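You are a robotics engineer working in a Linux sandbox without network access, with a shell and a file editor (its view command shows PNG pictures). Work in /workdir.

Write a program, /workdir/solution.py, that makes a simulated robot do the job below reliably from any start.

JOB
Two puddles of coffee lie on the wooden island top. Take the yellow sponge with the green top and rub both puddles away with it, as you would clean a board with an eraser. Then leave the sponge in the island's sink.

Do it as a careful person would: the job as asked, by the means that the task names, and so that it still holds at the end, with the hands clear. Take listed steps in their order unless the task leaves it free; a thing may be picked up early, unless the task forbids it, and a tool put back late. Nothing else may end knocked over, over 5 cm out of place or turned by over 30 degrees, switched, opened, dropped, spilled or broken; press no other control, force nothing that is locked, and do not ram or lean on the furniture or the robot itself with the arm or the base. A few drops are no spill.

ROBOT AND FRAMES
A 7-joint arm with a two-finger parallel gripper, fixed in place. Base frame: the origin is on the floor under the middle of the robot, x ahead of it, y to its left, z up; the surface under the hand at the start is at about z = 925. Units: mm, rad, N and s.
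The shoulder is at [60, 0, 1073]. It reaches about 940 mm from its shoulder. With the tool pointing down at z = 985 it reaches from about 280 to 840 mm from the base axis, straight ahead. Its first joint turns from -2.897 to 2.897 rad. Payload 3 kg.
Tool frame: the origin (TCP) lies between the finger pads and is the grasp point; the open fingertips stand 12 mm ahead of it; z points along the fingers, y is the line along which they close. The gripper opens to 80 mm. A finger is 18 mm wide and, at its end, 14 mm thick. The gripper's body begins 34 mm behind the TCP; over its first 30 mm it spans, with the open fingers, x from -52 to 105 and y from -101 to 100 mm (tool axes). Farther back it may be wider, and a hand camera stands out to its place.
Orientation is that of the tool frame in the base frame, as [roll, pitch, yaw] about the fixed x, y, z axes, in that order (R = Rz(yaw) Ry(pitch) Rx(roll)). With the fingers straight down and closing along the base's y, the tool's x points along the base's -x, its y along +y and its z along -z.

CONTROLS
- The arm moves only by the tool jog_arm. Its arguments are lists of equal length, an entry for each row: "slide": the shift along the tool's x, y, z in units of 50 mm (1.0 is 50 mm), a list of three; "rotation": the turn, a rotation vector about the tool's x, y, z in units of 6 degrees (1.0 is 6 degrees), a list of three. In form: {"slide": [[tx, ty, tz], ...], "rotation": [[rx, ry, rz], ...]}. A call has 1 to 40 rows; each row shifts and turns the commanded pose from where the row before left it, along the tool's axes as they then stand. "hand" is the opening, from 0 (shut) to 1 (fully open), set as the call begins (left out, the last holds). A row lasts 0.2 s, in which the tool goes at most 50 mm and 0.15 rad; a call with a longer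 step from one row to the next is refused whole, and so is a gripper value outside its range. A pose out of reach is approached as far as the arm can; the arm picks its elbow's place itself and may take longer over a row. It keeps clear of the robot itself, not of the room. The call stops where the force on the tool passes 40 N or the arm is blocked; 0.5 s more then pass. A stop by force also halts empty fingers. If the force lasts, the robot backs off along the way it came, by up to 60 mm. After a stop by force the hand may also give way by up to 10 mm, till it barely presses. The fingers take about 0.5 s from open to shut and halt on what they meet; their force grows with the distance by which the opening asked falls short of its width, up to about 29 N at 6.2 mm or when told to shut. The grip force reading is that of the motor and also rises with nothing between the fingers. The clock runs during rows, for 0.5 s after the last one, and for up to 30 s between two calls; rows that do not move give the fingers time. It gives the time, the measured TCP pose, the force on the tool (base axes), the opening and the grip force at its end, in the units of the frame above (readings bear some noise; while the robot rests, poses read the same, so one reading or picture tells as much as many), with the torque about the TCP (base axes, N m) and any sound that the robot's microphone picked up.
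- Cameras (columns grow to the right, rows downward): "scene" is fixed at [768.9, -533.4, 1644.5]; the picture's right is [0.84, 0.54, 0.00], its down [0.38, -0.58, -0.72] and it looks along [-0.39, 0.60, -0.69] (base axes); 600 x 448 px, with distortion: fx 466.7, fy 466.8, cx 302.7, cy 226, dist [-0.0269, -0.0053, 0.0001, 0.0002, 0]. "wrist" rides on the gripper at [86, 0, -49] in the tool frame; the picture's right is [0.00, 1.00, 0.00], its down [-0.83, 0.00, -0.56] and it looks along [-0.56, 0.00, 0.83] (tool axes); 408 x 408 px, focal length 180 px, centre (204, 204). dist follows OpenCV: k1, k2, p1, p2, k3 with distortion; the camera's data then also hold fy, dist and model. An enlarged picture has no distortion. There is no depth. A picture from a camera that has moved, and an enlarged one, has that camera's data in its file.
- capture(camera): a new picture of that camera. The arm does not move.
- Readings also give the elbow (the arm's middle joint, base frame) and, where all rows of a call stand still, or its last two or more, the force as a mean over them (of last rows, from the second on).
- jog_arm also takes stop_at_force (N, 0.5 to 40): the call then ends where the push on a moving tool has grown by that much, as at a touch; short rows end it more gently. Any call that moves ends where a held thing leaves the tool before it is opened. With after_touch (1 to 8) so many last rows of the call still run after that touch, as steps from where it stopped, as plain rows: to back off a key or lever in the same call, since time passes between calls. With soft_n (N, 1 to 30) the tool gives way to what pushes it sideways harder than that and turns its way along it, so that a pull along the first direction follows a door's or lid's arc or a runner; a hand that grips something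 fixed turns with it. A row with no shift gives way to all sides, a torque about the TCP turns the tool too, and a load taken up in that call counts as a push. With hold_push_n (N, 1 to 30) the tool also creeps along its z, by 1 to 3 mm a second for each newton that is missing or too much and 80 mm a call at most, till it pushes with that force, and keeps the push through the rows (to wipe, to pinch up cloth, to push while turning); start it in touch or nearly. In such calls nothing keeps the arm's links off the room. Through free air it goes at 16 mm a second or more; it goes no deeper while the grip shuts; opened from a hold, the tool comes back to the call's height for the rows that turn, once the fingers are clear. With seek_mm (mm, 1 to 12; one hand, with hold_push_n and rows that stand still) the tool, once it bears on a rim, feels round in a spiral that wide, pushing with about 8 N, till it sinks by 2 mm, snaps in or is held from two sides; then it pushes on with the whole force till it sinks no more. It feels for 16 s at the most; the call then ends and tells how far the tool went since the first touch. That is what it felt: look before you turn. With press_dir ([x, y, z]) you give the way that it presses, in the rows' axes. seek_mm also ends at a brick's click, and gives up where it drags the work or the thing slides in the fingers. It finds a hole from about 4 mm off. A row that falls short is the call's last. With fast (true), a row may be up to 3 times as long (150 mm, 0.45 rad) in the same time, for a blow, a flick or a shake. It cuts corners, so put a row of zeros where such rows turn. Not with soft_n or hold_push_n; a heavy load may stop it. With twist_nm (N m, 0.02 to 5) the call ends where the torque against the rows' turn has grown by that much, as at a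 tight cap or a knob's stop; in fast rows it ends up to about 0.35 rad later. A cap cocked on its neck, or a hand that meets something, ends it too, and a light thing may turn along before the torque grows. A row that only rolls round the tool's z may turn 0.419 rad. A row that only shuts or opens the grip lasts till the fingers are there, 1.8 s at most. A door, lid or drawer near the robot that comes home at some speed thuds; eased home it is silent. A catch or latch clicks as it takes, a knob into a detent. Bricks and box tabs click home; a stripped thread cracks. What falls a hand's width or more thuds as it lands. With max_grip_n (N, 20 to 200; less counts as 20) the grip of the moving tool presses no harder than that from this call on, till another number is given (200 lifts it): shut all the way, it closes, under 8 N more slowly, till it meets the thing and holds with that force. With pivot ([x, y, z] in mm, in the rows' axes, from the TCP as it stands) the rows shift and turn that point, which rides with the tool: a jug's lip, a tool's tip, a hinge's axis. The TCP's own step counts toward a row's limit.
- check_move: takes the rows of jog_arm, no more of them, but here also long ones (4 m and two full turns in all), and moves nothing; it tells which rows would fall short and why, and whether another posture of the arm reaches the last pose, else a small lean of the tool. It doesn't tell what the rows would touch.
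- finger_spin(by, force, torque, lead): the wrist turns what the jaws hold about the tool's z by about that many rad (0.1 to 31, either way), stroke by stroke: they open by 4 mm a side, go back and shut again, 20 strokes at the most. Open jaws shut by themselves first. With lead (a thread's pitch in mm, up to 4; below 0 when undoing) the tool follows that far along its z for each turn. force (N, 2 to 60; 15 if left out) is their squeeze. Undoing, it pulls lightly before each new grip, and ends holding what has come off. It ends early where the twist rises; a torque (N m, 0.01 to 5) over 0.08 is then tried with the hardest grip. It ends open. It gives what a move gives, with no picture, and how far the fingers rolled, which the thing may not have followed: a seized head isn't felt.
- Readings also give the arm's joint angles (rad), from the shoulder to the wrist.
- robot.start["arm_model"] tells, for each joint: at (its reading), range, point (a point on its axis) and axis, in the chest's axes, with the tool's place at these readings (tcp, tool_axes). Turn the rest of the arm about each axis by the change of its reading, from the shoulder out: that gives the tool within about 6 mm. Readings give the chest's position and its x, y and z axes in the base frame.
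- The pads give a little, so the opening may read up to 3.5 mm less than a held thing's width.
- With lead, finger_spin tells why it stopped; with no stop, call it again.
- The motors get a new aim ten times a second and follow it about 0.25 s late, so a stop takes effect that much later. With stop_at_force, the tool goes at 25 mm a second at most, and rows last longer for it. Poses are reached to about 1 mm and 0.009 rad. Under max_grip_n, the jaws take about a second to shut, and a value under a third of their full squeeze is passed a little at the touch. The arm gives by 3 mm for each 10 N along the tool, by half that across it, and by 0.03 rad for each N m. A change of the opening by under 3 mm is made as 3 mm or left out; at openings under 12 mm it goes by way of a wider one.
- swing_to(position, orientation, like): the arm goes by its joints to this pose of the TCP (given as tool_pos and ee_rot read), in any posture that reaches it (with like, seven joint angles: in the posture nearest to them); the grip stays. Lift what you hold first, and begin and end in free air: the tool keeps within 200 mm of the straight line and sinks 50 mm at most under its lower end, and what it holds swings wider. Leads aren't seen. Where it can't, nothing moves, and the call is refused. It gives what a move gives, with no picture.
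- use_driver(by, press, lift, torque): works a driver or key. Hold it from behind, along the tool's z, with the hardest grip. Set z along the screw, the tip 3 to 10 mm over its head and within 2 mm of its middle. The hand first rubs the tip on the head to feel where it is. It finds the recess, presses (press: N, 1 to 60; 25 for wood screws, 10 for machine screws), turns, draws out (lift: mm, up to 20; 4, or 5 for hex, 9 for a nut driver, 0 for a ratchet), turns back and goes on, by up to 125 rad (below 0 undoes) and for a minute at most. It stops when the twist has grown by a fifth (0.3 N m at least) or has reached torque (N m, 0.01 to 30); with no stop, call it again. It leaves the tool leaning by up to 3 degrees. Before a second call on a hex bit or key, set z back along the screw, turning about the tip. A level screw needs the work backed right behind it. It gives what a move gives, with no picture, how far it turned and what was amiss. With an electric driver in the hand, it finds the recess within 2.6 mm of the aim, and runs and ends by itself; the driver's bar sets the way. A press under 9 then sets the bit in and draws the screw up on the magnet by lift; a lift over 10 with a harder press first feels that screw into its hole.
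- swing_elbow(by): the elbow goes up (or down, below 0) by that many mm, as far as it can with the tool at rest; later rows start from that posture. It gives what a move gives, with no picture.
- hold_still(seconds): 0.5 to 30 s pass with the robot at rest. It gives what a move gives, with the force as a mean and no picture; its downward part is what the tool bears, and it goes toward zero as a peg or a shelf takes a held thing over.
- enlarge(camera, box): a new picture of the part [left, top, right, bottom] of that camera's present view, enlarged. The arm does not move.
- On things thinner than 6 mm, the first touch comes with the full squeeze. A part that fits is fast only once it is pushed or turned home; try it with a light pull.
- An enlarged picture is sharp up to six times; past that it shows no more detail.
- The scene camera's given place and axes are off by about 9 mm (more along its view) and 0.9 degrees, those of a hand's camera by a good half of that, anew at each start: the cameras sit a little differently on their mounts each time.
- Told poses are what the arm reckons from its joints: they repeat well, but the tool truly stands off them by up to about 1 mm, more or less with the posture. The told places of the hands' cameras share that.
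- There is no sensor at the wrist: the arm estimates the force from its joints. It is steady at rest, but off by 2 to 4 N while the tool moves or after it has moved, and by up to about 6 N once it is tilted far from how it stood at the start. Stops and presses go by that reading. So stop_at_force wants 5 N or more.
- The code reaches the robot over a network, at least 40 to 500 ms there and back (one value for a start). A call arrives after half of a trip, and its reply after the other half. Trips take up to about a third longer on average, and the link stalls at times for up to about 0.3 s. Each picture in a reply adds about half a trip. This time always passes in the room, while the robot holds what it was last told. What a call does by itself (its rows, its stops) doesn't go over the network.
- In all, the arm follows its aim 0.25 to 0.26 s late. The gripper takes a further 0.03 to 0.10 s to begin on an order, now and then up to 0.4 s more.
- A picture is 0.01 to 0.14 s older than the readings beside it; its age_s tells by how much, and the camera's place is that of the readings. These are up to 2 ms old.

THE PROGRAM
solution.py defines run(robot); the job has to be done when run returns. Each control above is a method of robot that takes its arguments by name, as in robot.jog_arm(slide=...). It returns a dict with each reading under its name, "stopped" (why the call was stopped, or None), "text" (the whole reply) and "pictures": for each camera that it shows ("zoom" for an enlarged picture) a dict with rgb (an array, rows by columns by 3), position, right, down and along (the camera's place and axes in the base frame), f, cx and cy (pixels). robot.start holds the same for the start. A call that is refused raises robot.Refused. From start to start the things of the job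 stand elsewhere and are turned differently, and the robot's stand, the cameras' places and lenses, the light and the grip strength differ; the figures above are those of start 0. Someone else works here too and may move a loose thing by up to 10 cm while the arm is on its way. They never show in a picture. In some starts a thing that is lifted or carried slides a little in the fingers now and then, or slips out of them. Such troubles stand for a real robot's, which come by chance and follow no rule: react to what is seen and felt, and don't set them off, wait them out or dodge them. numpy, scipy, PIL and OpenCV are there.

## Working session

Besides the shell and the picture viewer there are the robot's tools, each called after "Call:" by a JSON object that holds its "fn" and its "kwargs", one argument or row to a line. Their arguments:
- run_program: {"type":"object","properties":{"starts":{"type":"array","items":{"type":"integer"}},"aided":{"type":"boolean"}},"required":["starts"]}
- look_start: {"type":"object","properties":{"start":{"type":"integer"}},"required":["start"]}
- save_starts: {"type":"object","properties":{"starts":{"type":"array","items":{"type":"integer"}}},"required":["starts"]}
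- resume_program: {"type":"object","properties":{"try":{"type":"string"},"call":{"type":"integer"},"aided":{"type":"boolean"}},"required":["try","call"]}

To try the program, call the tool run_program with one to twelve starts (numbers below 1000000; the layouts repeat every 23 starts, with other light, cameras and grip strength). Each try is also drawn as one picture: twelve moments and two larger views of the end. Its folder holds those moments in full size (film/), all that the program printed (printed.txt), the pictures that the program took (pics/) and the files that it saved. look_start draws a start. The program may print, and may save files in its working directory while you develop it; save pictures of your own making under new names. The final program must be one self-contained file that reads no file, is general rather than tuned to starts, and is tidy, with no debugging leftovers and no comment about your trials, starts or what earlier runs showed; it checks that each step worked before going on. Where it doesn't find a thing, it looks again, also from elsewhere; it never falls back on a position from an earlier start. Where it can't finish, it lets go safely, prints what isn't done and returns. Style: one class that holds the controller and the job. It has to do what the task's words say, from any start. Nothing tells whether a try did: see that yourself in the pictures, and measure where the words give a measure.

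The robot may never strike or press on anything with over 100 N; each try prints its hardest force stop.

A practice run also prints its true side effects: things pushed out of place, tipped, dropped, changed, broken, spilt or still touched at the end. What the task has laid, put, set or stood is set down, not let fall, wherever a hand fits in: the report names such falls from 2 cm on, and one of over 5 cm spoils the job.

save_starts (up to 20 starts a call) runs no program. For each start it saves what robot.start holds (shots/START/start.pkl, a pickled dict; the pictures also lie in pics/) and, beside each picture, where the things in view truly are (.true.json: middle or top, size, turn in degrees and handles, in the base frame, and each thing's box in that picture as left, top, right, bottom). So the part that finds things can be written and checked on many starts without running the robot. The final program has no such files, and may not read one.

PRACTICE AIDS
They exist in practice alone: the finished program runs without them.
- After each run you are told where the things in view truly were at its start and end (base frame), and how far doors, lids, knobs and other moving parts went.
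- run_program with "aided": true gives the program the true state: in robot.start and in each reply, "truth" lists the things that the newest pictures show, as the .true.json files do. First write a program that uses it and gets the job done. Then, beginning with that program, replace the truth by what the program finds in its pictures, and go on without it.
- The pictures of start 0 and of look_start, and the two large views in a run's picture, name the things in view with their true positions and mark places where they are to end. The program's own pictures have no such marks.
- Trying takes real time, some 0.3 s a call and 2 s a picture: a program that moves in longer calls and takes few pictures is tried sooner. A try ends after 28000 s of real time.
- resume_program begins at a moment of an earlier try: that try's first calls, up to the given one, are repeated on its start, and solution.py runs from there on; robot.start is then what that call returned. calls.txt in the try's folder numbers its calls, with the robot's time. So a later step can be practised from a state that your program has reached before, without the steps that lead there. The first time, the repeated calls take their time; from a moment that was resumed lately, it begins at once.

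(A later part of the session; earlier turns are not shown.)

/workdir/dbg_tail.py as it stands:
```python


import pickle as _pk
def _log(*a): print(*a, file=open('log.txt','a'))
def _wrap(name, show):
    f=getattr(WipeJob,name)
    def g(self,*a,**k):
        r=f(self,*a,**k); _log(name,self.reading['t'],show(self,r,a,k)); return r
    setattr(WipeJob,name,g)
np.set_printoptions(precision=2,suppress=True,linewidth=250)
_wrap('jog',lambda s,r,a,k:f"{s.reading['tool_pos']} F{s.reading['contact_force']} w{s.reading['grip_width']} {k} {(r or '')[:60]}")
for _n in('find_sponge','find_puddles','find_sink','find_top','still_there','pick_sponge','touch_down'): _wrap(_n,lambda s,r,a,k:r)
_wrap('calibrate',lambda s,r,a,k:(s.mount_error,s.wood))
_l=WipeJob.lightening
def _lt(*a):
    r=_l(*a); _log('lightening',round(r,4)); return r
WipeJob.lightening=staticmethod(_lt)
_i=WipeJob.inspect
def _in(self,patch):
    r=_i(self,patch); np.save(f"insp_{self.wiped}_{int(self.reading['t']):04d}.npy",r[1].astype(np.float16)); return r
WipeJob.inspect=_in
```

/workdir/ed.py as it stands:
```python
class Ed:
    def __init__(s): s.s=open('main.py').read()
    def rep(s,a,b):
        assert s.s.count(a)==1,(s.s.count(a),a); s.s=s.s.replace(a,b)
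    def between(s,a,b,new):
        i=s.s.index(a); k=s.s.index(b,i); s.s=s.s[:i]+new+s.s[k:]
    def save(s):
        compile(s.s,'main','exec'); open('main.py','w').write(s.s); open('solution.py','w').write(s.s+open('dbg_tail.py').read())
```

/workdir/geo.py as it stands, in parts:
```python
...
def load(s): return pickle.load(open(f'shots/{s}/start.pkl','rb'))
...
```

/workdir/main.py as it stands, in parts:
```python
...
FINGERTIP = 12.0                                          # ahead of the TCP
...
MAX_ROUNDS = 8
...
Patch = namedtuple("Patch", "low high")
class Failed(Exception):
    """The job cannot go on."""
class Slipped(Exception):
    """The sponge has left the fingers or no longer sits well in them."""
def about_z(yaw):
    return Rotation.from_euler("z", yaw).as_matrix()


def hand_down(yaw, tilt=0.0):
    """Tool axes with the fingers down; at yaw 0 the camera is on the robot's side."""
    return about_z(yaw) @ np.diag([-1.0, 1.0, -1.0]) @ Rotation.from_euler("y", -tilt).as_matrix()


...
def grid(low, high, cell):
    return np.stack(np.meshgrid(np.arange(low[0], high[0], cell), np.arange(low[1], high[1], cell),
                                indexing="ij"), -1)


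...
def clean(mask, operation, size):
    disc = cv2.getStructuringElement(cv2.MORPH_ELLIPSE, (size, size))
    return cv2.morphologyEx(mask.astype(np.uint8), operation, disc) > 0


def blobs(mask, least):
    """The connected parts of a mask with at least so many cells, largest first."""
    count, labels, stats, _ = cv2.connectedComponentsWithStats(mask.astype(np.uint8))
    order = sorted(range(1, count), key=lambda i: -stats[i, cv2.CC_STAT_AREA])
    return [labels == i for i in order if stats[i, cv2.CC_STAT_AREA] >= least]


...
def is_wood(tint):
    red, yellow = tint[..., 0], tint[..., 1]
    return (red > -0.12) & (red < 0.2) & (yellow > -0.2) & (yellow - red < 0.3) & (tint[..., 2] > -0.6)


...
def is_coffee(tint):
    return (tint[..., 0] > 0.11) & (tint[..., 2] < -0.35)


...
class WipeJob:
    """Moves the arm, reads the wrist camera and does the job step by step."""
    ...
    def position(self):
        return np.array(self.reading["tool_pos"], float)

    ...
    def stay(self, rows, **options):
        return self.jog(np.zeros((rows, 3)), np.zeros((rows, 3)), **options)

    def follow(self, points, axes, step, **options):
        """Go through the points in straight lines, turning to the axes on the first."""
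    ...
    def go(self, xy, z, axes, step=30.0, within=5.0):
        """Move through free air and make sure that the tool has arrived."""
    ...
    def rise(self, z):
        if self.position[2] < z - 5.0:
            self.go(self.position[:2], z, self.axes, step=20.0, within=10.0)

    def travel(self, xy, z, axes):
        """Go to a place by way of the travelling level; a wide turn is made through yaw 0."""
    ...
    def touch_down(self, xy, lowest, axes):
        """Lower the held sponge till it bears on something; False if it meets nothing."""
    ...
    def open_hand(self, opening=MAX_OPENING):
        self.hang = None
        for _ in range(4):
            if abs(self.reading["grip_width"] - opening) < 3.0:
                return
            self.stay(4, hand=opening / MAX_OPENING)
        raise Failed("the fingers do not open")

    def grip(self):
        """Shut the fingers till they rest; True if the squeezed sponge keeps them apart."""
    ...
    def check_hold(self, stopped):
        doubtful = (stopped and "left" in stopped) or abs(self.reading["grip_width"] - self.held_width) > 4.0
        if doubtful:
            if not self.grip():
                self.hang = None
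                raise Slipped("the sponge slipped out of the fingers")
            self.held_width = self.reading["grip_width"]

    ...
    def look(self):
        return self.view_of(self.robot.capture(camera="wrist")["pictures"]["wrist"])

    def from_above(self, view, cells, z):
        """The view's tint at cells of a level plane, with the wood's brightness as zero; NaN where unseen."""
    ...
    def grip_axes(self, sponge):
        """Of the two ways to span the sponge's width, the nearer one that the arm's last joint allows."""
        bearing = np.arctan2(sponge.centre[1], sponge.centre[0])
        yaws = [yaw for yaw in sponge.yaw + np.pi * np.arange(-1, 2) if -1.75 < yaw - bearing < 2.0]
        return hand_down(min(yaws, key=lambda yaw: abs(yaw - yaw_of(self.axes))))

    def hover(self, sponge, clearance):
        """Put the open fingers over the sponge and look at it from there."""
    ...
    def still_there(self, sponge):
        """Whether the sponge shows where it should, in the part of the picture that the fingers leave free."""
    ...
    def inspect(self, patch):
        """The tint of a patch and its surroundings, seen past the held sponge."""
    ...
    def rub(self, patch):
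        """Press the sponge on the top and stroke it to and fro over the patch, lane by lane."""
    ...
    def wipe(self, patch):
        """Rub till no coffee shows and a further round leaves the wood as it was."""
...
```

```bash
cd /workdir && cut -c1-200 runs/008_start72/log.txt | tail -n +12 | head -60; cat runs/008_start72/printed.txt runs/008_start83/printed.txt; ls runs/008_start83 runs/008_start83/film
```

```text
find_sponge 9.9 Sponge(centre=array([527.72, 133.84, 941.34]), yaw=np.float64(2.59587991852487), size=array([92., 62., 32.]), misfit=np.float64(0.21765989825425758))
jog 14.4 [530.9, 137.6, 1080.8] F[0.2, 1.2, -0.4] w80.1 {} 
find_sponge 14.4 Sponge(centre=array([529.46, 135.81, 941.58]), yaw=np.float64(2.6053872271683125), size=array([92., 62., 32.]), misfit=np.float64(0.18068210654027228))
jog 16.2 [529.1, 135.2, 1002.5] F[0.6, 0.6, 0.1] w80.1 {} 
find_sponge 16.2 Sponge(centre=array([528.35, 136.26, 941.79]), yaw=np.float64(2.604273284100307), size=array([92., 62., 32.]), misfit=np.float64(0.15910542672801187))
jog 18.2 [528.9, 135.3, 1002.8] F[0.8, 0.5, -0.1] w74.1 {'hand': np.float64(0.925)} 
jog 19.1 [528.9, 136.7, 991.1] F[1.1, 0.1, -0.5] w74.1 {} 
jog 21.4 [528.4, 135.5, 952.0] F[1.2, -0.5, 0.4] w74.1 {'stop_at_force': 8.0} 
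still_there 21.4 True
jog 25.5 [527.9, 135.7, 954.0] F[2.1, 0.3, 3.9] w25.0 {'hand': 0.0, 'max_grip_n': 20.0} 
jog 26.8 [528.7, 136.1, 954.2] F[1.3, 0.5, 3.8] w23.4 {'hand': 0.0, 'max_grip_n': 20.0} 
jog 28.1 [528.7, 136.1, 954.2] F[1.3, 0.6, 3.9] w23.4 {'hand': 0.0, 'max_grip_n': 20.0} 
jog 29.6 [528.2, 135.1, 1013.3] F[1.8, 0.7, -2.1] w22.6 {} 
pick_sponge 29.6 True
jog 31.8 [535.1, 254.6, 1014.8] F[1.3, 0.8, 0.1] w10.1 {} 
jog 33.1 [535.0, 254.8, 1014.7] F[1.3, 1.0, 0.3] w4.2 {'hand': 0.0, 'max_grip_n': 20.0} 
jog 34.4 [535.0, 254.8, 1014.7] F[1.3, 1.3, 0.4] w4.2 {'hand': 0.0, 'max_grip_n': 20.0} 
jog 36.3 [535.0, 254.8, 1014.7] F[1.3, 1.1, 0.5] w80.1 {'hand': 1.0} 
jog 38.2 [534.7, 254.4, 1124.7] F[1.4, 1.8, -1.8] w80.1 {} 
find_sponge 38.2 Sponge(centre=array([535.44, 232.78, 939.47]), yaw=np.float64(0.03233090855182968), size=array([92., 62., 32.]), misfit=np.float64(0.26017502653138347))
jog 39.8 [535.7, 232.4, 1081.1] F[1.7, 0.0, 0.2] w80.1 {} 
find_sponge 39.8 Sponge(centre=array([533.32, 232.41, 941.89]), yaw=np.float64(0.02650407744466479), size=array([92., 62., 32.]), misfit=np.float64(0.13796017592494222))
jog 41.8 [533.1, 233.0, 1002.3] F[-1.0, 1.5, -0.3] w80.1 {} 
find_sponge 41.8 Sponge(centre=array([532.09, 231.94, 941.17]), yaw=np.float64(0.027057301699210064), size=array([92., 62., 32.]), misfit=np.float64(0.17266218587956422))
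jog 44.0 [533.0, 233.2, 1002.4] F[-0.7, 1.3, -0.2] w74.9 {'hand': np.float64(0.925)} 
jog 44.9 [532.5, 231.8, 991.4] F[1.2, 0.4, -0.7] w74.9 {} 
jog 47.4 [532.3, 231.8, 950.5] F[0.6, 0.8, -0.2] w74.9 {'stop_at_force': 8.0} 
still_there 47.4 True
jog 51.4 [532.9, 232.0, 952.1] F[0.4, 0.6, 3.2] w26.8 {'hand': 0.0, 'max_grip_n': 20.0} 
jog 52.7 [533.1, 232.0, 952.2] F[0.3, 0.3, 4.1] w24.2 {'hand': 0.0, 'max_grip_n': 20.0} 
jog 53.9 [533.1, 232.0, 952.2] F[0.2, 0.4, 3.9] w24.2 {'hand': 0.0, 'max_grip_n': 20.0} 
jog 55.5 [532.0, 231.8, 1013.3] F[0.0, 1.8, -0.3] w23.4 {} 
pick_sponge 55.5 True
jog 56.4 [535.3, 254.7, 1015.5] F[1.0, -0.1, 0.3] w23.4 {} 
jog 57.5 [534.8, 253.6, 980.9] F[0.5, 0.0, 0.4] w23.1 {} 
jog 59.9 [535.8, 254.2, 953.7] F[-0.8, -0.5, 1.5] w23.4 {'stop_at_force': 6.0} stopped in row 8: the force on the tool changed by as much a
jog 61.8 [535.3, 254.2, 951.8] F[-0.9, 0.8, 4.3] w23.7 {'hold_push_n': 5.0} 
touch_down 61.8 True
jog 68.3 [553.3, 297.8, 947.6] F[0.6, -6.8, 6.7] w23.9 {'hold_push_n': 8.0} 
jog 74.2 [517.5, 212.4, 947.8] F[-0.2, 6.2, 9.1] w23.9 {'hold_push_n': 8.0} 
jog 80.1 [552.7, 295.5, 946.7] F[1.6, -5.1, 8.3] w23.9 {'hold_push_n': 8.0} 
jog 81.6 [550.9, 298.0, 1011.0] F[0.5, 0.0, -1.5] w23.1 {} 
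jog 82.8 [603.5, 253.9, 1044.5] F[-0.1, 0.5, -2.2] w23.1 {} 
jog 84.4 [534.6, 253.5, 1015.2] F[1.6, 1.0, 0.1] w23.1 {} 
jog 85.5 [535.3, 254.3, 981.3] F[0.7, 0.0, -1.1] w23.1 {} 
jog 87.9 [536.4, 254.5, 953.2] F[0.4, 0.2, 1.3] w23.4 {'stop_at_force': 6.0} stopped in row 8: the force on the tool changed by as much a
jog 89.7 [536.1, 253.9, 951.4] F[2.4, 0.5, 3.8] w23.7 {'hold_push_n': 5.0} 
touch_down 89.7 True
jog 96.4 [552.9, 298.7, 947.1] F[0.7, -3.4, 9.0] w23.9 {'hold_push_n': 8.0} 
jog 102.2 [517.6, 212.3, 947.6] F[0.2, 5.7, 7.9] w23.9 {'hold_push_n': 8.0} 
jog 108.1 [552.8, 295.5, 946.7] F[1.0, -6.1, 8.5] w23.9 {'hold_push_n': 8.0} 
jog 109.6 [550.7, 297.8, 1011.8] F[0.5, -0.2, 0.2] w23.1 {} 
jog 110.9 [603.6, 254.0, 1044.1] F[-0.8, 0.6, 0.0] w23.1 {} 
lightening 0.0271
jog 113.2 [550.3, 435.8, 1015.9] F[1.4, -1.0, -0.8] w22.6 {} 
jog 114.3 [549.4, 434.6, 980.2] F[0.9, 1.1, -0.8] w22.6 {} 
jog 116.6 [550.2, 435.0, 955.6] F[-0.6, -0.2, 2.1] w22.9 {'stop_at_force': 6.0} stopped in row 8: the force on the tool changed by as much a
jog 118.5 [550.4, 435.2, 953.0] F[-0.4, 0.1, 4.1] w22.9 {'hold_push_n': 5.0} 
touch_down 118.5 True
jog 124.9 [569.2, 480.4, 947.5] F[1.0, -5.6, 7.4] w23.1 {'hold_push_n': 8.0} 
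Taking the sponge anew: the sponge slipped out of the fingers.
Both puddles are rubbed away and the sponge lies in the sink.
Taking the sponge anew: the sponge slipped out of the fingers.
Both puddles are rubbed away and the sponge lies in the sink.
runs/008_start83:
calls.txt
film
film.png
insp_0_0058.npy
insp_0_0110.npy
insp_0_0138.npy
insp_1_0167.npy
insp_1_0195.npy
insp_1_0223.npy
log.txt
pics
printed.txt
solution.py

runs/008_start83/film:
00_0s.png
01_22s.png
02_33s.png
03_56s.png
04_73s.png
05_96s.png
06_108s.png
07_136s.png
08_164s.png
09_197s.png
10_220s.png
11_249s.png
```

```bash
cd /workdir && cat > e1.py <<'EOF'
from ed import Ed
e=Ed()
e.rep('''        return 5.0 < self.reading["grip_width"] < 50.0''','''        return HELD_WIDTHS[0] < self.reading["grip_width"] < HELD_WIDTHS[1]''')
e.rep('''GRIP_FORCE = 20.0
''','''GRIP_FORCE = 20.0
HELD_WIDTHS = (7.5, 50.0)  # the openings at which the squeezed sponge can hold the fingers
''')
e.rep('''            if blob.sum() * cell ** 2 > 0.9 * size.prod() and all(wood[ring][side].sum() > 0.4 * side.sum() for side in sides):
                return sink''','''            framed = all(wood[ring][side].sum() > 0.4 * side.sum() for side in sides)
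            if framed and blob.sum() * cell ** 2 > 0.9 * size.prod():
                return sink''')
e.between('''    def wipe(self, patch):''','''    @staticmethod
    def lightening''','''    def wipe(self, patch):
        """Rub till no coffee shows and a further round leaves the wood as it was."""
        clear = []    # the latest looks that showed no coffee
        for _ in range(MAX_ROUNDS):
            self.rub(patch)
            cells, tint = self.inspect(patch)
            near = ((cells > patch.low - 25.0) & (cells < patch.high + 25.0)).all(-1)
            left = blobs(clean(is_coffee(tint), cv2.MORPH_OPEN, 5) & near, 25)
            for blob in left:
                patch = Patch(np.minimum(patch.low, cells[blob].min(0)), np.maximum(patch.high, cells[blob].max(0)))
            clear = [] if left else clear + [tint]
            if len(clear) >= 4 or (len(clear) >= 2 and self.lightening(*clear[-2:], near) < 0.024):
                return
        raise Failed("a puddle does not rub away")

''')
e.save()
EOF
python e1.py && awk 'length>120{print FILENAME": "FNR": "length}' main.py
cat > harness.py <<'EOF'


# throw-away fault injection
_H={}
def _drop(self):
    self.stay(4,hand=1.0); self.stay(4,hand=0.0,max_grip_n=20.0); _log('DROP',self.position)
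WipeJob.wipe=lambda s,p:(s.travel((p.low+p.high)/2,s.level,hand_down(0.0)),_mid(s,p))
def _mid(s,p):
    if _H['k']in(4,5) and not _H.get('done'):
        _H['done']=1
        if _H['k']==4:
            s.go((p.low+p.high)/2+[68,0],s.top+120,hand_down(0.0)@Rotation.from_euler('x',0.6).as_matrix()); _drop(s); w=s.reading['grip_width']
            h,s.hang=s.hang,None; s.go(s.position[:2],s.top+120,hand_down(0.0)); s.hang=h
        else:
            s.go(s.sink.centre+[50,370],s.level,hand_down(1.2)); _drop(s)
        s.check_hold(None)
_lv=WipeJob.leave_in_sink
def _leave(s):
    if _H['k']in(0,1) and not _H.get('done'):
        _H['done']=1
        s.travel(s.sink.centre+([10,77],[15,222])[_H['k']],s.level,hand_down(0.0)); _drop(s); s.check_hold(None)
    _lv(s)
WipeJob.leave_in_sink=_leave
_sv=WipeJob.survey
def _survey(s):
    _sv(s)
    if _H['k']==2: s.sponge=s.sponge._replace(centre=s.sponge.centre+[-70,70,0])
WipeJob.survey=_survey
_hv=WipeJob.hover
def _hover(s,sp,c):
    r=_hv(s,sp,c)
    if _H['k']==3 and _H.get('n',0)<2 and c<50 and r:
        _H['n']=_H.get('n',0)+1
        _H.setdefault('fake',r._replace(centre=r.centre+about_z(r.yaw)@[10,30,0])); return _H['fake']
    return r
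WipeJob.hover=_hover
def run(robot):
    import os
    for k in range(100):
        try: os.mkdir(f'/tmp/harness_{k}'); break
        except FileExistsError: pass
    _H['k']=k%6; print('scenario',_H['k'],os.getcwd()); WipeJob(robot).run()
EOF
rm -rf /tmp/harness_*; cat main.py dbg_tail.py harness.py > solution.py; cat runs/008_start69/calls.txt | head -3; python - <<'EOF'
import pickle
for k in range(23):
    s=pickle.load(open(f'/workdir/shots/{k}/start.pkl','rb')); print(k,s['tool_pos'],end='; ')
EOF
```

```text
1 2.6 s jog_arm
2 2.9 s capture
3 5.5 s jog_arm
0 [347.8, 397.7, 1169.9]; 1 [493.2, 63.5, 1215.3]; 2 [401.3, 86.2, 1170.8]; 3 [476.7, 88.3, 1173.1]; 4 [433.4, -49.9, 1181.3]; 5 [346.1, 252.0, 1219.1]; 6 [260.6, 282.5, 1236.2]; 7 [275.3, 487.2, 1139.1]; 8 [285.8, 367.0, 1240.3]; 9 [382.1, -25.2, 1192.3]; 10 [299.9, 414.0, 1216.2]; 11 [409.6, 75.8, 1164.2]; 12 [488.2, -176.9, 1150.2]; 13 [478.9, 49.2, 1212.4]; 14 [412.2, -82.2, 1201.4]; 15 [399.4, 95.4, 1216.5]; 16 [325.3, -184.9, 1178.2]; 17 [399.0, 156.4, 1159.5]; 18 [402.8, 139.3, 1141.2]; 19 [406.8, 53.1, 1248.8]; 20 [382.4, 338.0, 1185.0]; 21 [297.8, 424.1, 1162.9]; 22 [452.5, -134.0, 1194.7]; 
```

```bash
cd /workdir; grep -n "HELD_WIDTHS\|framed\|clear = " main.py; ls harness.py; python - <<'EOF'
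import re
h=open('harness.py').read()
a=h.index('def run(robot):')
h=h[:a]+'''def run(robot):
    x=robot.start['tool_pos']
    table={(286,367):0,(488,-177):1,(479,49):2,(399,95):3,(325,-185):4,(399,156):5,(403,139):0,(407,53):1,(382,338):4,(298,424):5}
    _H['k']=min(table.items(),key=lambda e:abs(e[0][0]-x[0])+abs(e[0][1]-x[1]))[1]
    print('scenario',_H['k']); WipeJob(robot).run()
'''
open('harness.py','w').write(h)
EOF
cat main.py dbg_tail.py harness.py > solution.py; python -c "import solution"
```

```text
43:HELD_WIDTHS = (7.5, 50.0)  # the openings at which the squeezed sponge can hold the fingers
257:        return HELD_WIDTHS[0] < self.reading["grip_width"] < HELD_WIDTHS[1]
347:            framed = all(wood[ring][side].sum() > 0.4 * side.sum() for side in sides)
348:            if framed and blob.sum() * cell ** 2 > 0.9 * size.prod():
555:        clear = []    # the latest looks that showed no coffee
563:            clear = [] if left else clear + [tint]
harness.py
```

Call:
{"fn": "run_program", "kwargs": {
  "starts": [8,12,13,15,16,17,18,19]
}}

```text
start 8: the program ran to its end; ended at 81 s after 48 calls; force stops 0; side effects: none; picture: runs/009_start8/film.png
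truly, at the start (base frame, mm): sponge middle [686.0, 257.0, 941.0]; island sink top [658.0, -105.0, 741.0], turned 0.0 degrees
truly, at the end (base frame, mm): sponge middle [669.0, -32.0, 757.0]; island sink top [658.0, -105.0, 741.0], turned 0.0 degrees; hand soap dispenser pump middle [936.0, 0.0, 1121.0], slid to -0.0 (shut 0.0, open 13.0); hand soap dispenser middle [945.0, 0.0, 1009.0], turned 0.0 degrees; island tap middle [897.0, -200.0, 1026.0], turned to -0.0 degrees (shut 0.0, open 60.0); wire caddy middle [945.0, -27.0, 964.0], turned 0.0 degrees; spoilt apple middle [779.0, 265.0, 946.0], turned 0.0 degrees; dishwasher tablet dish middle [980.0, 220.0, 937.0], turned 0.0 degrees; dish soap dispenser middle [980.0, -330.0, 1010.0], turned 0.0 degrees; soap saucer middle [980.0, -330.0, 937.0], turned 0.0 degrees
truly, parts that move: hand soap dispenser pump slides from 0 (shut) to 13 (open) mm: -0 at the start, -0 to -0 on the way, -0 at the end; island tap turns from 0 (shut) to 60 (open) degrees: -0 at the start, -0 to -0 on the way, -0 at the end
scenario 0
Taking the sponge anew: the sponge slipped out of the fingers.
Both puddles are rubbed away and the sponge lies in the sink.

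start 12: the program ran to its end; ended at 44 s after 28 calls; force stops 0; side effects: none; picture: runs/009_start12/film.png
truly, at the start (base frame, mm): sponge middle [393.0, 151.0, 941.0]; island sink top [558.0, -155.0, 741.0], turned 0.0 degrees; island tap middle [797.0, -250.0, 1026.0], turned to -0.0 degrees (shut 0.0, open 60.0); hand soap dispenser pump middle [836.0, -50.0, 1121.0], slid to -0.0 (shut 0.0, open 13.0); hand soap dispenser middle [845.0, -50.0, 1009.0], turned 0.0 degrees; wire caddy middle [845.0, -77.0, 964.0], turned 0.0 degrees; dish soap dispenser pump middle [871.0, -380.0, 1122.0], slid to -0.0 (shut 0.0, open 13.0)
truly, at the end (base frame, mm): sponge middle [565.0, -7.0, 757.0]; island sink top [558.0, -155.0, 741.0], turned 0.0 degrees; spoilt apple middle [679.0, 215.0, 946.0], turned 0.0 degrees; hand soap dispenser middle [845.0, -50.0, 1009.0], turned 0.0 degrees; wire caddy middle [845.0, -77.0, 964.0], turned 0.0 degrees; dishwasher tablet middle [880.0, 160.0, 938.0], turned 0.0 degrees; dishwasher tablet dish middle [880.0, 170.0, 937.0], turned 0.0 degrees; dishwasher tablet middle [880.0, 180.0, 938.0], turned 0.0 degrees; mug middle [821.0, 295.0, 971.0], turned 180.0 degrees; nut dish middle [730.0, 390.0, 946.0], turned -90.0 degrees
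truly, parts that move: island tap turns from 0 (shut) to 60 (open) degrees: -0 at the start, -0 to -0 on the way, -0 at the end; hand soap dispenser pump slides from 0 (shut) to 13 (open) mm: -0 at the start, -0 to -0 on the way, -0 at the end; dish soap dispenser pump slides from 0 (shut) to 13 (open) mm: -0 at the start, -0 to -0 on the way, -0 at the end
scenario 1
Taking the sponge anew: the sponge slipped out of the fingers.
Stopped: the sponge fell into the sink, too near its wall or the tap to be taken up again.
Both puddles are rubbed away and the sponge lies in the sink.

start 13: the program ran to its end; ended at 59 s after 32 calls; force stops 0; side effects: none; picture: runs/009_start13/film.png
truly, at the start (base frame, mm): sponge middle [642.0, 158.0, 941.0]; island sink top [608.0, -155.0, 741.0], turned 0.0 degrees; spoilt apple middle [729.0, 215.0, 946.0], turned 0.0 degrees; hand soap dispenser pump middle [886.0, -50.0, 1121.0], slid to -0.0 (shut 0.0, open 13.0)
truly, at the end (base frame, mm): sponge middle [620.0, -77.0, 757.0]; island sink top [608.0, -155.0, 741.0], turned 0.0 degrees; hand soap dispenser pump middle [886.0, -50.0, 1121.0], slid to -0.0 (shut 0.0, open 13.0); hand soap dispenser middle [895.0, -50.0, 1009.0], turned 0.0 degrees; island tap middle [847.0, -250.0, 1026.0], turned to -0.0 degrees (shut 0.0, open 60.0); wire caddy middle [895.0, -77.0, 964.0], turned 0.0 degrees; spoilt apple middle [729.0, 215.0, 946.0], turned 0.0 degrees; dishwasher tablet middle [930.0, 160.0, 938.0], turned 0.0 degrees; dishwasher tablet dish middle [930.0, 170.0, 937.0], turned 0.0 degrees; dishwasher tablet middle [930.0, 180.0, 938.0], turned 0.0 degrees; dish soap dispenser middle [930.0, -380.0, 1010.0], turned 0.0 degrees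; soap saucer middle [930.0, -380.0, 937.0], turned 0.0 degrees
truly, parts that move: hand soap dispenser pump slides from 0 (shut) to 13 (open) mm: -0 at the start, -0 to -0 on the way, -0 at the end; nutcracker lever turns from 0 (shut) to 70 (open) degrees: 0 at the start, 0 to 0 on the way, 0 at the end; island tap turns from 0 (shut) to 60 (open) degrees: -0 at the start, -0 to -0 on the way, -0 at the end
scenario 2
Both puddles are rubbed away and the sponge lies in the sink.

start 15: the program ran to its end; ended at 78 s after 44 calls; force stops 0; side effects: none; picture: runs/009_start15/film.png
truly, at the start (base frame, mm): sponge middle [795.0, 66.0, 941.0]; island sink top [658.0, -205.0, 741.0], turned 0.0 degrees
truly, at the end (base frame, mm): sponge middle [665.0, -123.0, 757.0]; island sink top [658.0, -205.0, 741.0], turned 0.0 degrees; hand soap dispenser pump middle [936.0, -100.0, 1121.0], slid to -0.0 (shut 0.0, open 13.0); hand soap dispenser middle [945.0, -100.0, 1009.0], turned 0.0 degrees; island tap middle [897.0, -300.0, 1026.0], turned to -0.0 degrees (shut 0.0, open 60.0); wire caddy middle [945.0, -127.0, 964.0], turned 0.0 degrees; spoilt apple middle [778.0, 169.0, 946.0], turned 1.0 degrees; dishwasher tablet middle [980.0, 110.0, 938.0], turned 0.0 degrees; dishwasher tablet dish middle [980.0, 120.0, 937.0], turned 0.0 degrees; dishwasher tablet middle [980.0, 130.0, 938.0], turned 0.0 degrees; dish soap dispenser pump middle [971.0, -430.0, 1122.0], slid to -0.0 (shut 0.0, open 13.0); dish soap dispenser middle [980.0, -430.0, 1010.0], turned 0.0 degrees
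truly, parts that move: hand soap dispenser pump slides from 0 (shut) to 13 (open) mm: -0 at the start, -0 to -0 on the way, -0 at the end; island tap turns from 0 (shut) to 60 (open) degrees: -0 at the start, -0 to -0 on the way, -0 at the end; nutcracker lever turns from 0 (shut) to 70 (open) degrees: 0 at the start, 0 to 0 on the way, 0 at the end; dish soap dispenser pump slides from 0 (shut) to 13 (open) mm: -0 at the start, -0 to -0 on the way, -0 at the end
scenario 3
Both puddles are rubbed away and the sponge lies in the sink.

start 16: the program ran to its end; ended at 91 s after 55 calls; force stops 0; side effects: none; picture: runs/009_start16/film.png
truly, at the start (base frame, mm): sponge middle [665.0, 149.0, 941.0]; island sink top [658.0, -155.0, 741.0], turned 0.0 degrees
truly, at the end (base frame, mm): sponge middle [680.0, -82.0, 757.0]; island sink top [658.0, -155.0, 741.0], turned 0.0 degrees; hand soap dispenser middle [945.0, -50.0, 1009.0], turned 0.0 degrees; island tap middle [897.0, -250.0, 1026.0], turned to -0.0 degrees (shut 0.0, open 60.0); wire caddy middle [945.0, -77.0, 964.0], turned 0.0 degrees; spoilt apple middle [779.0, 215.0, 946.0], turned 0.0 degrees; dishwasher tablet dish middle [980.0, 170.0, 937.0], turned 0.0 degrees; dish soap dispenser middle [980.0, -380.0, 1010.0], turned 0.0 degrees; soap saucer middle [980.0, -380.0, 937.0], turned 0.0 degrees
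truly, parts that move: hand soap dispenser pump slides from 0 (shut) to 13 (open) mm: -0 at the start, -0 to -0 on the way, -0 at the end; nutcracker lever turns from 0 (shut) to 70 (open) degrees: 0 at the start, 0 to 0 on the way, 0 at the end; island tap turns from 0 (shut) to 60 (open) degrees: -0 at the start, -0 to -0 on the way, -0 at the end
scenario 4
Taking the sponge anew: the sponge slipped out of the fingers.
Both puddles are rubbed away and the sponge lies in the sink.

start 17: the program ran to its end; ended at 143 s after 106 calls; force stops 0; side effects: spoilt apple was pushed out of place; picture: runs/009_start17/film.png
truly, at the start (base frame, mm): sponge middle [553.0, 143.0, 941.0]; island sink top [658.0, -155.0, 741.0], turned 0.0 degrees; dishwasher start button middle [467.0, 305.0, 771.0], slid to -0.0 (shut 0.0, open 2.0); spoilt apple middle [779.0, 215.0, 946.0], turned 0.0 degrees
truly, at the end (base frame, mm): sponge middle [674.0, -77.0, 757.0]; island sink top [658.0, -155.0, 741.0], turned 0.0 degrees; hand soap dispenser pump middle [936.0, -50.0, 1121.0], slid to -0.0 (shut 0.0, open 13.0); hand soap dispenser middle [945.0, -50.0, 1009.0], turned 0.0 degrees; island tap middle [897.0, -250.0, 1026.0], turned to -0.0 degrees (shut 0.0, open 60.0); wire caddy middle [945.0, -77.0, 964.0], turned 0.0 degrees; spoilt apple middle [799.0, 209.0, 950.0], turned -13.0 degrees; dishwasher tablet middle [980.0, 160.0, 938.0], turned 0.0 degrees; dishwasher tablet dish middle [980.0, 170.0, 937.0], turned 0.0 degrees; dish soap dispenser middle [980.0, -380.0, 1010.0], turned 0.0 degrees; soap saucer middle [980.0, -380.0, 937.0], turned 0.0 degrees
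truly, parts that move: dishwasher start button slides from 0 (shut) to 2 (open) mm: -0 at the start, -0 to -0 on the way, -0 at the end; hand soap dispenser pump slides from 0 (shut) to 13 (open) mm: -0 at the start, -0 to -0 on the way, -0 at the end; dishwasher program dial turns from 0 (shut) to 240 (open) degrees: 0 at the start, 0 to 0 on the way, 0 at the end; nutcracker lever turns from 0 (shut) to 70 (open) degrees: 0 at the start, 0 to 0 on the way, 0 at the end; island tap turns from 0 (shut) to 60 (open) degrees: -0 at the start, -0 to -0 on the way, -0 at the end; sink cupboard left door turns from 0 (shut) to 105 (open) degrees: 0 at the start, 0 to 0 on the way, 0 at the end
scenario 5
Taking the sponge anew: the sponge slipped out of the fingers.
Both puddles are rubbed away and the sponge lies in the sink.

start 18: the program ran to its end; ended at 96 s after 49 calls; force stops 0; side effects: none; picture: runs/009_start18/film.png
truly, at the start (base frame, mm): sponge middle [622.0, 145.0, 941.0]; island sink top [608.0, -155.0, 741.0], turned 0.0 degrees; spoilt apple middle [729.0, 215.0, 946.0], turned 0.0 degrees
truly, at the end (base frame, mm): sponge middle [624.0, -77.0, 757.0]; island sink top [608.0, -155.0, 741.0], turned 0.0 degrees; hand soap dispenser pump middle [886.0, -50.0, 1121.0], slid to -0.0 (shut 0.0, open 13.0); hand soap dispenser middle [895.0, -50.0, 1009.0], turned 0.0 degrees; island tap middle [847.0, -250.0, 1026.0], turned to -0.0 degrees (shut 0.0, open 60.0); wire caddy middle [895.0, -77.0, 964.0], turned 0.0 degrees; spoilt apple middle [729.0, 215.0, 946.0], turned 0.0 degrees; dishwasher tablet middle [930.0, 160.0, 938.0], turned 0.0 degrees; dishwasher tablet dish middle [930.0, 170.0, 937.0],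 turned 0.0 degrees; dish soap dispenser middle [930.0, -380.0, 1010.0], turned 0.0 degrees; soap saucer middle [930.0, -380.0, 937.0], turned 0.0 degrees
truly, parts that move: hand soap dispenser pump slides from 0 (shut) to 13 (open) mm: -0 at the start, -0 to -0 on the way, -0 at the end; dishwasher program dial turns from 0 (shut) to 240 (open) degrees: 0 at the start, 0 to 0 on the way, 0 at the end; nutcracker lever turns from 0 (shut) to 70 (open) degrees: 0 at the start, 0 to 0 on the way, 0 at the end; island tap turns from 0 (shut) to 60 (open) degrees: -0 at the start, -0 to -0 on the way, -0 at the end; sink cupboard left door turns from 0 (shut) to 105 (open) degrees: 0 at the start, 0 to 0 on the way, 0 at the end
scenario 0
Taking the sponge anew: the sponge slipped out of the fingers.
Both puddles are rubbed away and the sponge lies in the sink.

start 19: the program ran to its end; ended at 90 s after 49 calls; force stops 0; side effects: none; picture: runs/009_start19/film.png
truly, at the start (base frame, mm): sponge middle [753.0, 118.0, 941.0]; island sink top [658.0, -155.0, 741.0], turned 0.0 degrees
truly, at the end (base frame, mm): sponge middle [671.0, -77.0, 757.0]; island sink top [658.0, -155.0, 741.0], turned 0.0 degrees; hand soap dispenser pump middle [936.0, -50.0, 1121.0], slid to -0.0 (shut 0.0, open 13.0); hand soap dispenser middle [945.0, -50.0, 1009.0], turned 0.0 degrees; island tap middle [897.0, -250.0, 1026.0], turned to -0.0 degrees (shut 0.0, open 60.0); wire caddy middle [945.0, -77.0, 964.0], turned 0.0 degrees; spoilt apple middle [779.0, 215.0, 946.0], turned 0.0 degrees; dishwasher tablet middle [980.0, 160.0, 938.0], turned 0.0 degrees; dishwasher tablet dish middle [980.0, 170.0, 937.0], turned 0.0 degrees; dishwasher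 tablet middle [980.0, 180.0, 938.0], turned 0.0 degrees; soap saucer middle [980.0, -380.0, 937.0], turned 0.0 degrees
truly, parts that move: hand soap dispenser pump slides from 0 (shut) to 13 (open) mm: -0 at the start, -0 to -0 on the way, -0 at the end; island tap turns from 0 (shut) to 60 (open) degrees: -0 at the start, -0 to -0 on the way, -0 at the end
scenario 1
Taking the sponge anew: the sponge slipped out of the fingers.
Both puddles are rubbed away and the sponge lies in the sink.
```

```bash
cd /workdir && cut -c1-190 runs/009_start17/log.txt | sed -n '/DROP/,$p' | head -100
```

```text
DROP [ 713.5  215.4 1013.3]
jog 40.7 [713.5, 215.4, 1013.3] F[-0.4, -0.1, 1.1] w0.0 {'hand': 0.0, 'max_grip_n': 20.0} 
jog 42.5 [713.5, 215.4, 1013.3] F[-0.5, -0.3, 1.1] w80.0 {'hand': 1.0} 
jog 44.2 [713.2, 216.1, 1123.4] F[-0.3, -0.9, -0.7] w80.0 {} 
find_sponge 44.2 Sponge(centre=array([712.7 , 231.34, 940.28]), yaw=np.float64(1.305037932485058), size=array([92., 62., 32.]), misfit=np.float64(0.22947908268530448))
jog 45.5 [713.1, 230.9, 1080.8] F[-1.1, -0.3, 1.3] w80.0 {} 
find_sponge 45.5 Sponge(centre=array([712.06, 230.76, 941.31]), yaw=np.float64(1.3089852533357382), size=array([92., 62., 32.]), misfit=np.float64(0.21474069837007878))
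jog 47.2 [712.6, 230.7, 1002.3] F[-2.4, -1.0, 2.0] w80.0 {} 
find_sponge 47.2 Sponge(centre=array([712.3 , 228.25, 940.82]), yaw=np.float64(1.3022883237327174), size=array([92., 62., 32.]), misfit=np.float64(0.14000018122458704))
jog 48.9 [712.5, 230.9, 1002.3] F[-2.4, -0.9, 2.6] w75.0 {'hand': np.float64(0.925)} 
jog 49.7 [712.6, 228.6, 990.8] F[-1.7, -0.4, 1.5] w75.0 {} 
jog 50.9 [712.8, 228.1, 986.9] F[-1.0, -1.4, 2.5] w74.9 {'stop_at_force': 8.0} stopped in row 3: the force on the tool changed by as much a
pick_sponge 50.9 False
jog 52.3 [712.7, 228.1, 987.0] F[-0.2, -0.6, 1.0] w80.0 {'hand': 1.0} 
jog 53.2 [712.5, 228.2, 1011.1] F[-0.4, -1.9, -0.2] w80.0 {} 
jog 55.0 [712.7, 228.5, 1121.6] F[-0.7, -0.4, 0.0] w80.0 {} 
find_sponge 55.0 Sponge(centre=array([712.38, 231.95, 940.89]), yaw=np.float64(1.3008714285748664), size=array([92., 62., 32.]), misfit=np.float64(0.21549667370272796))
jog 56.1 [711.9, 231.9, 1083.1] F[-0.5, -0.5, 0.7] w80.0 {} 
find_sponge 56.1 Sponge(centre=array([712.38, 230.94, 941.02]), yaw=np.float64(1.3015230222463932), size=array([92., 62., 32.]), misfit=np.float64(0.22897351805009103))
jog 57.8 [712.6, 230.5, 1001.0] F[-0.8, -1.5, 1.5] w80.0 {} 
find_sponge 57.8 Sponge(centre=array([712.29, 228.76, 940.71]), yaw=np.float64(1.305217999829148), size=array([92., 62., 32.]), misfit=np.float64(0.11780992643304741))
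jog 59.5 [712.7, 230.5, 1001.1] F[-0.9, -1.5, 1.3] w74.9 {'hand': np.float64(0.925)} 
jog 60.3 [711.7, 228.9, 991.4] F[-0.4, -0.7, 0.3] w74.9 {} 
jog 61.5 [712.7, 229.2, 986.6] F[-1.0, -0.8, 2.8] w74.9 {'stop_at_force': 8.0} stopped in row 4: the force on the tool changed by as much a
pick_sponge 61.5 False
jog 63.1 [711.3, 229.5, 986.3] F[-0.2, -0.3, 2.7] w80.0 {'hand': 1.0} 
jog 64.1 [712.3, 229.2, 1010.1] F[-0.7, -1.6, 0.6] w80.0 {} 
jog 65.8 [711.7, 228.7, 1123.3] F[-0.7, -1.2, 0.7] w80.0 {} 
find_sponge 65.8 Sponge(centre=array([712.53, 231.85, 940.58]), yaw=np.float64(1.300680417150335), size=array([92., 62., 32.]), misfit=np.float64(0.19746089083227836))
jog 67.1 [712.7, 231.9, 1081.6] F[0.3, -0.7, 0.7] w80.0 {} 
find_sponge 67.1 Sponge(centre=array([712.15, 230.76, 941.36]), yaw=np.float64(1.3074780538658508), size=array([92., 62., 32.]), misfit=np.float64(0.20779298921516137))
jog 68.6 [712.2, 231.1, 1002.5] F[-0.9, -0.4, 0.6] w80.0 {} 
find_sponge 68.6 Sponge(centre=array([712.17, 228.58, 940.89]), yaw=np.float64(1.3030959051601276), size=array([92., 62., 32.]), misfit=np.float64(0.16739636544634445))
jog 70.3 [712.1, 231.3, 1002.4] F[-1.0, -0.5, 0.2] w74.9 {'hand': np.float64(0.925)} 
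jog 71.1 [712.3, 228.4, 991.0] F[0.3, -0.6, 0.1] w74.9 {} 
jog 72.4 [712.4, 228.2, 985.8] F[-0.3, -1.4, 1.4] w74.9 {'stop_at_force': 8.0} stopped in row 4: the force on the tool changed by as much a
pick_sponge 72.4 False
jog 73.9 [712.2, 228.2, 985.5] F[0.3, -1.5, 0.0] w80.0 {'hand': 1.0} 
jog 74.9 [712.3, 228.2, 1010.9] F[-1.3, -1.4, 0.9] w80.0 {} 
jog 76.6 [711.9, 229.1, 1123.4] F[0.4, -0.9, 0.1] w80.0 {} 
find_sponge 76.6 Sponge(centre=array([712.35, 231.7 , 940.86]), yaw=np.float64(1.3047898834465221), size=array([92., 62., 32.]), misfit=np.float64(0.21270320559569758))
jog 77.9 [712.8, 230.9, 1082.2] F[0.4, -2.0, 1.1] w80.0 {} 
find_sponge 77.9 Sponge(centre=array([711.99, 230.57, 941.08]), yaw=np.float64(1.3091701254168449), size=array([92., 62., 32.]), misfit=np.float64(0.2053672594590582))
jog 79.6 [712.2, 230.7, 1002.3] F[-0.1, -1.7, 2.0] w80.0 {} 
find_sponge 79.6 Sponge(centre=array([712.08, 228.65, 940.72]), yaw=np.float64(1.3013349103464815), size=array([92., 62., 32.]), misfit=np.float64(0.1505301195747936))
jog 81.3 [712.4, 230.8, 1001.3] F[0.3, -1.7, 1.8] w74.9 {'hand': np.float64(0.925)} 
jog 82.1 [711.4, 228.4, 991.1] F[-0.5, -1.5, 1.5] w74.9 {} 
jog 83.5 [711.8, 229.1, 982.9] F[-2.0, -1.4, 2.0] w74.7 {'stop_at_force': 8.0} stopped in row 5: the force on the tool changed by as much a
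pick_sponge 83.5 False
jog 85.3 [711.7, 228.6, 982.8] F[-2.0, -1.0, 0.3] w79.6 {'hand': 1.0} 
jog 86.2 [712.1, 228.2, 1011.4] F[-1.0, -0.2, 1.0] w79.8 {} 
jog 88.0 [711.4, 228.8, 1122.5] F[0.0, -0.1, 0.3] w79.8 {} 
find_sponge 88.0 Sponge(centre=array([712.18, 231.61, 940.57]), yaw=np.float64(1.3018063233020576), size=array([92., 62., 32.]), misfit=np.float64(0.2223420913650302))
jog 89.3 [712.4, 231.4, 1081.9] F[0.1, 0.3, 0.6] w79.8 {} 
find_sponge 89.3 Sponge(centre=array([712.02, 230.97, 941.08]), yaw=np.float64(1.3094274219283355), size=array([92., 62., 32.]), misfit=np.float64(0.2310801616831588))
jog 90.8 [711.8, 230.9, 1002.3] F[-1.2, 0.0, 1.4] w79.8 {} 
find_sponge 90.8 Sponge(centre=array([712.2 , 228.63, 940.7 ]), yaw=np.float64(1.3031958194259865), size=array([92., 62., 32.]), misfit=np.float64(0.14573210823809477))
jog 92.3 [711.7, 230.9, 1002.2] F[-1.2, 0.1, 0.9] w74.9 {'hand': np.float64(0.925)} 
jog 93.0 [712.4, 228.9, 989.4] F[-1.2, 0.1, 0.5] w74.9 {} 
jog 94.5 [712.8, 229.3, 980.9] F[-1.1, -0.9, 3.1] w74.7 {'stop_at_force': 8.0} stopped in row 5: the force on the tool changed by as much a
pick_sponge 94.5 False
jog 95.9 [712.4, 228.6, 980.1] F[-0.2, -0.5, 1.0] w79.8 {'hand': 1.0} 
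jog 96.8 [712.3, 228.3, 1011.0] F[-0.4, -1.2, 0.1] w79.8 {} 
jog 98.6 [712.5, 228.5, 1122.9] F[-1.0, -0.3, -0.3] w79.8 {} 
find_sponge 98.6 Sponge(centre=array([712.34, 231.8 , 940.51]), yaw=np.float64(1.3021836084470748), size=array([92., 62., 32.]), misfit=np.float64(0.18690273598199397))
jog 99.9 [712.3, 231.3, 1081.7] F[-0.8, -1.4, 2.0] w79.8 {} 
find_sponge 99.9 Sponge(centre=array([712.58, 230.87, 940.98]), yaw=np.float64(1.30325602544556), size=array([92., 62., 32.]), misfit=np.float64(0.2199798276921873))
jog 101.4 [712.7, 231.2, 1001.9] F[-0.7, -0.3, 2.2] w79.8 {} 
find_sponge 101.4 Sponge(centre=array([712.12, 228.52, 940.97]), yaw=np.float64(1.3077251957368579), size=array([92., 62., 32.]), misfit=np.float64(0.13114634353840907))
jog 103.1 [712.7, 231.2, 1002.1] F[-0.4, -0.5, 1.5] w74.9 {'hand': np.float64(0.925)} 
jog 103.8 [711.7, 228.3, 991.3] F[-0.2, -0.4, 1.8] w74.9 {} 
jog 106.2 [711.7, 228.0, 950.8] F[-1.2, 0.1, 2.5] w74.9 {'stop_at_force': 8.0} 
still_there 106.2 True
jog 110.0 [712.5, 228.1, 952.2] F[-1.1, -0.4, 5.4] w25.8 {'hand': 0.0, 'max_grip_n': 20.0} 
jog 111.2 [712.7, 228.1, 952.4] F[-1.4, -0.5, 5.6] w24.1 {'hand': 0.0, 'max_grip_n': 20.0} 
jog 112.3 [712.8, 228.1, 952.5] F[-1.4, -0.5, 5.6] w23.8 {'hand': 0.0, 'max_grip_n': 20.0} 
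jog 113.7 [712.2, 228.2, 1010.2] F[-0.9, -1.4, 0.6] w22.8 {} 
pick_sponge 113.7 True
jog 116.4 [591.1, 253.0, 1014.1] F[0.6, -1.7, 1.2] w22.2 {} 
jog 118.4 [605.6, 434.8, 1012.7] F[-0.5, -1.1, 0.5] w22.2 {} 
jog 122.5 [673.7, -76.5, 1013.3] F[-0.3, -1.4, 1.1] w22.2 {} 
jog 134.1 [675.4, -77.2, 771.1] F[-0.7, -0.4, 4.8] w22.6 {'stop_at_force': 6.0} stopped in row 12: the force on the tool changed by as much 
jog 135.9 [674.6, -76.8, 770.6] F[0.6, -1.0, 4.5] w22.6 {'hold_push_n': 5.0} 
touch_down 135.9 True
jog 136.6 [674.7, -76.8, 772.4] F[0.7, -1.7, 3.1] w22.4 {} 
jog 138.4 [673.9, -76.9, 771.8] F[-0.7, -1.0, 1.4] w80.0 {'hand': 1.0} 
jog 140.3 [673.3, -76.6, 871.5] F[-1.5, -0.3, 1.5] w80.0 {} 
find_sponge 140.3 Sponge(centre=array([675.91, -75.91, 757.4 ]), yaw=np.float64(0.0045168896508741), size=array([92., 62., 32.]), misfit=np.float64(0.1371401584847142))
jog 142.8 [673.0, -76.2, 1044.4] F[-0.8, -0.8, 0.2] w80.0 {} 
```

View /workdir/runs/009_start17/film.png

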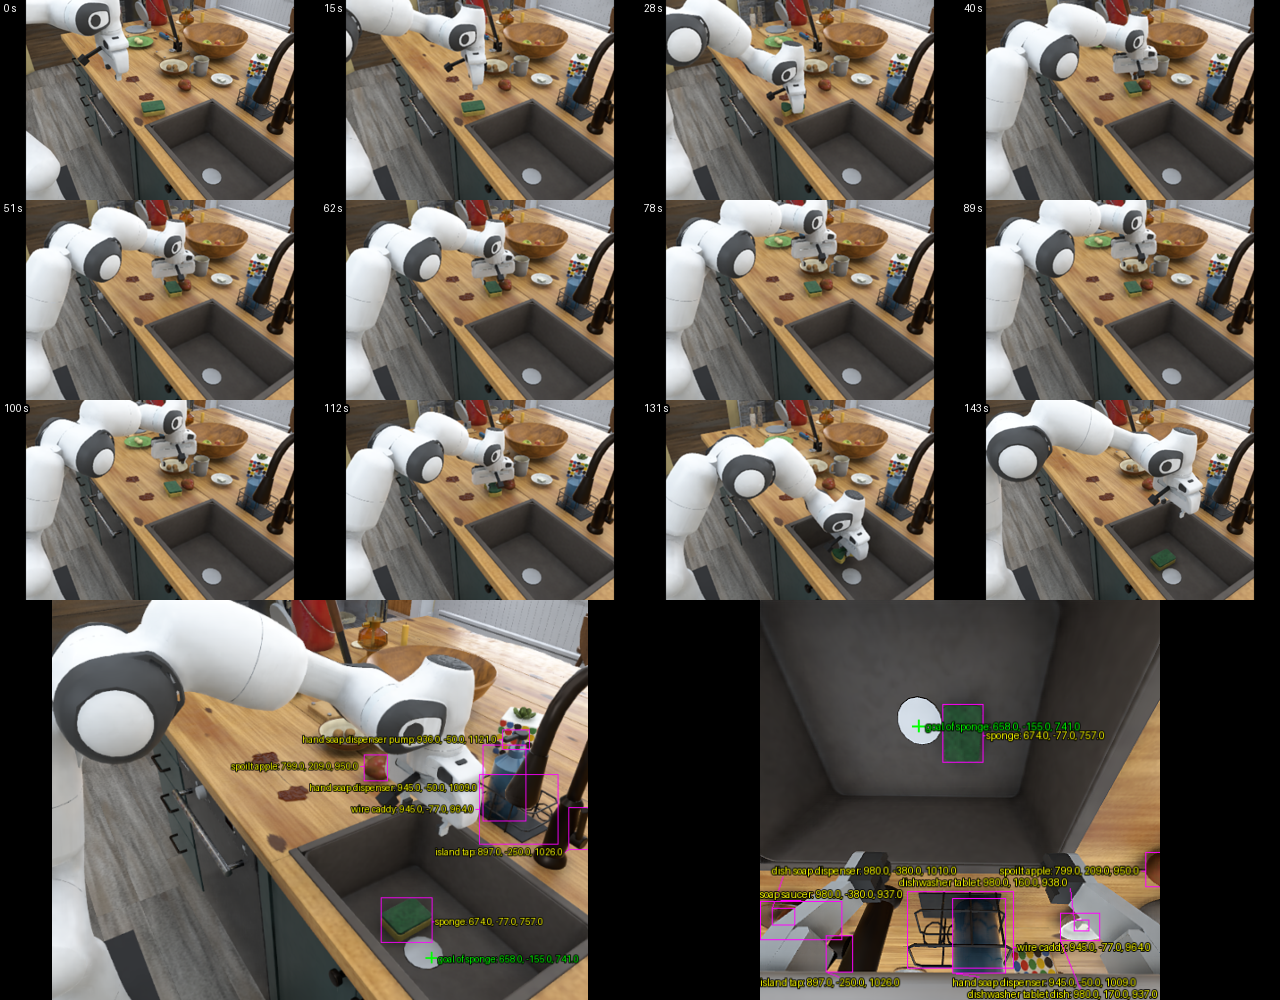

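```bash
cd /workdir && cat > e2.py <<'EOF'
from ed import Ed
e=Ed()
e.rep('''    def pick_sponge(self):
''','''    def draw_clear(self, blocked):
        """A finger came down on something: unless the sponge has moved, slide it to the side with more free wood."""
        sponge = self.hover(blocked, 125.0)
        if not sponge or np.linalg.norm(sponge.centre - blocked.centre) > 10.0 or self.in_sink:
            return
        xy, axes, turn = sponge.centre[:2], self.grip_axes(sponge), about_z(sponge.yaw)[:2, :2]
        strip = grid((-30.0, sponge.size[1] / 2 + 5.0), (30.0, sponge.size[1] / 2 + 40.0), 1.0)
        view = self.look()
        side = max((-1.0, 1.0), key=lambda way: is_wood(self.from_above(view, xy + way * strip @ turn.T, self.top)).mean())
        touching = sponge.centre[2] + sponge.size[2] / 2 + FINGERTIP
        self.open_hand(15.0)
        self.go(xy, touching + 10.0, axes, step=20.0)
        self.follow([[*xy, touching - 10.0]], axes, 5.0, stop_at_force=6.0)
        self.follow([[*(xy + 32.0 * side * turn[:, 1]), self.position[2]]], axes, 5.0, hold_push_n=5.0)
        self.rise(self.level)

    def pick_sponge(self):
''')
e.rep('''        if self.position[2] > crown - depth + 4.0 or not self.still_there(sponge) or not self.grip():
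            return False
''','''        if self.position[2] > crown - depth + 4.0:
            self.draw_clear(sponge)
            return False
        if not self.still_there(sponge) or not self.grip():
            return False
''')
e.save()
EOF
python e2.py
cat > harness.py <<'EOF'


# throw-away fault injection
_H={}
WipeJob.wipe=lambda s,p:_mid(s,p)
def _mid(s,p):
    if not _H.get('done'):
        _H['done']=1
        d,yaw=_H['k']
        s.travel(s.sink.centre+[121,370]+np.array(d),s.level,hand_down(yaw))
        s.touch_down(s.position[:2],s.top+12,s.axes); h=s.hang; s.open_hand(45.0); s.rise(s.top+100); s.open_hand(); _log('DROP',s.position)
        raise Slipped('injected')
def run(robot):
    x=robot.start['tool_pos']
    table={(286,367):([-72,0],1.57),(488,-177):([0,-72],0.0),(479,49):([-52,-52],-0.78),(399,156):([-60,45],0.9)}
    _H['k']=min(table.items(),key=lambda e:abs(e[0][0]-x[0])+abs(e[0][1]-x[1]))[1]
    print('scenario',_H['k']); WipeJob(robot).run()
EOF
cat main.py dbg_tail.py harness.py > solution.py; python -c "import solution"
```

```text
(no output)
```

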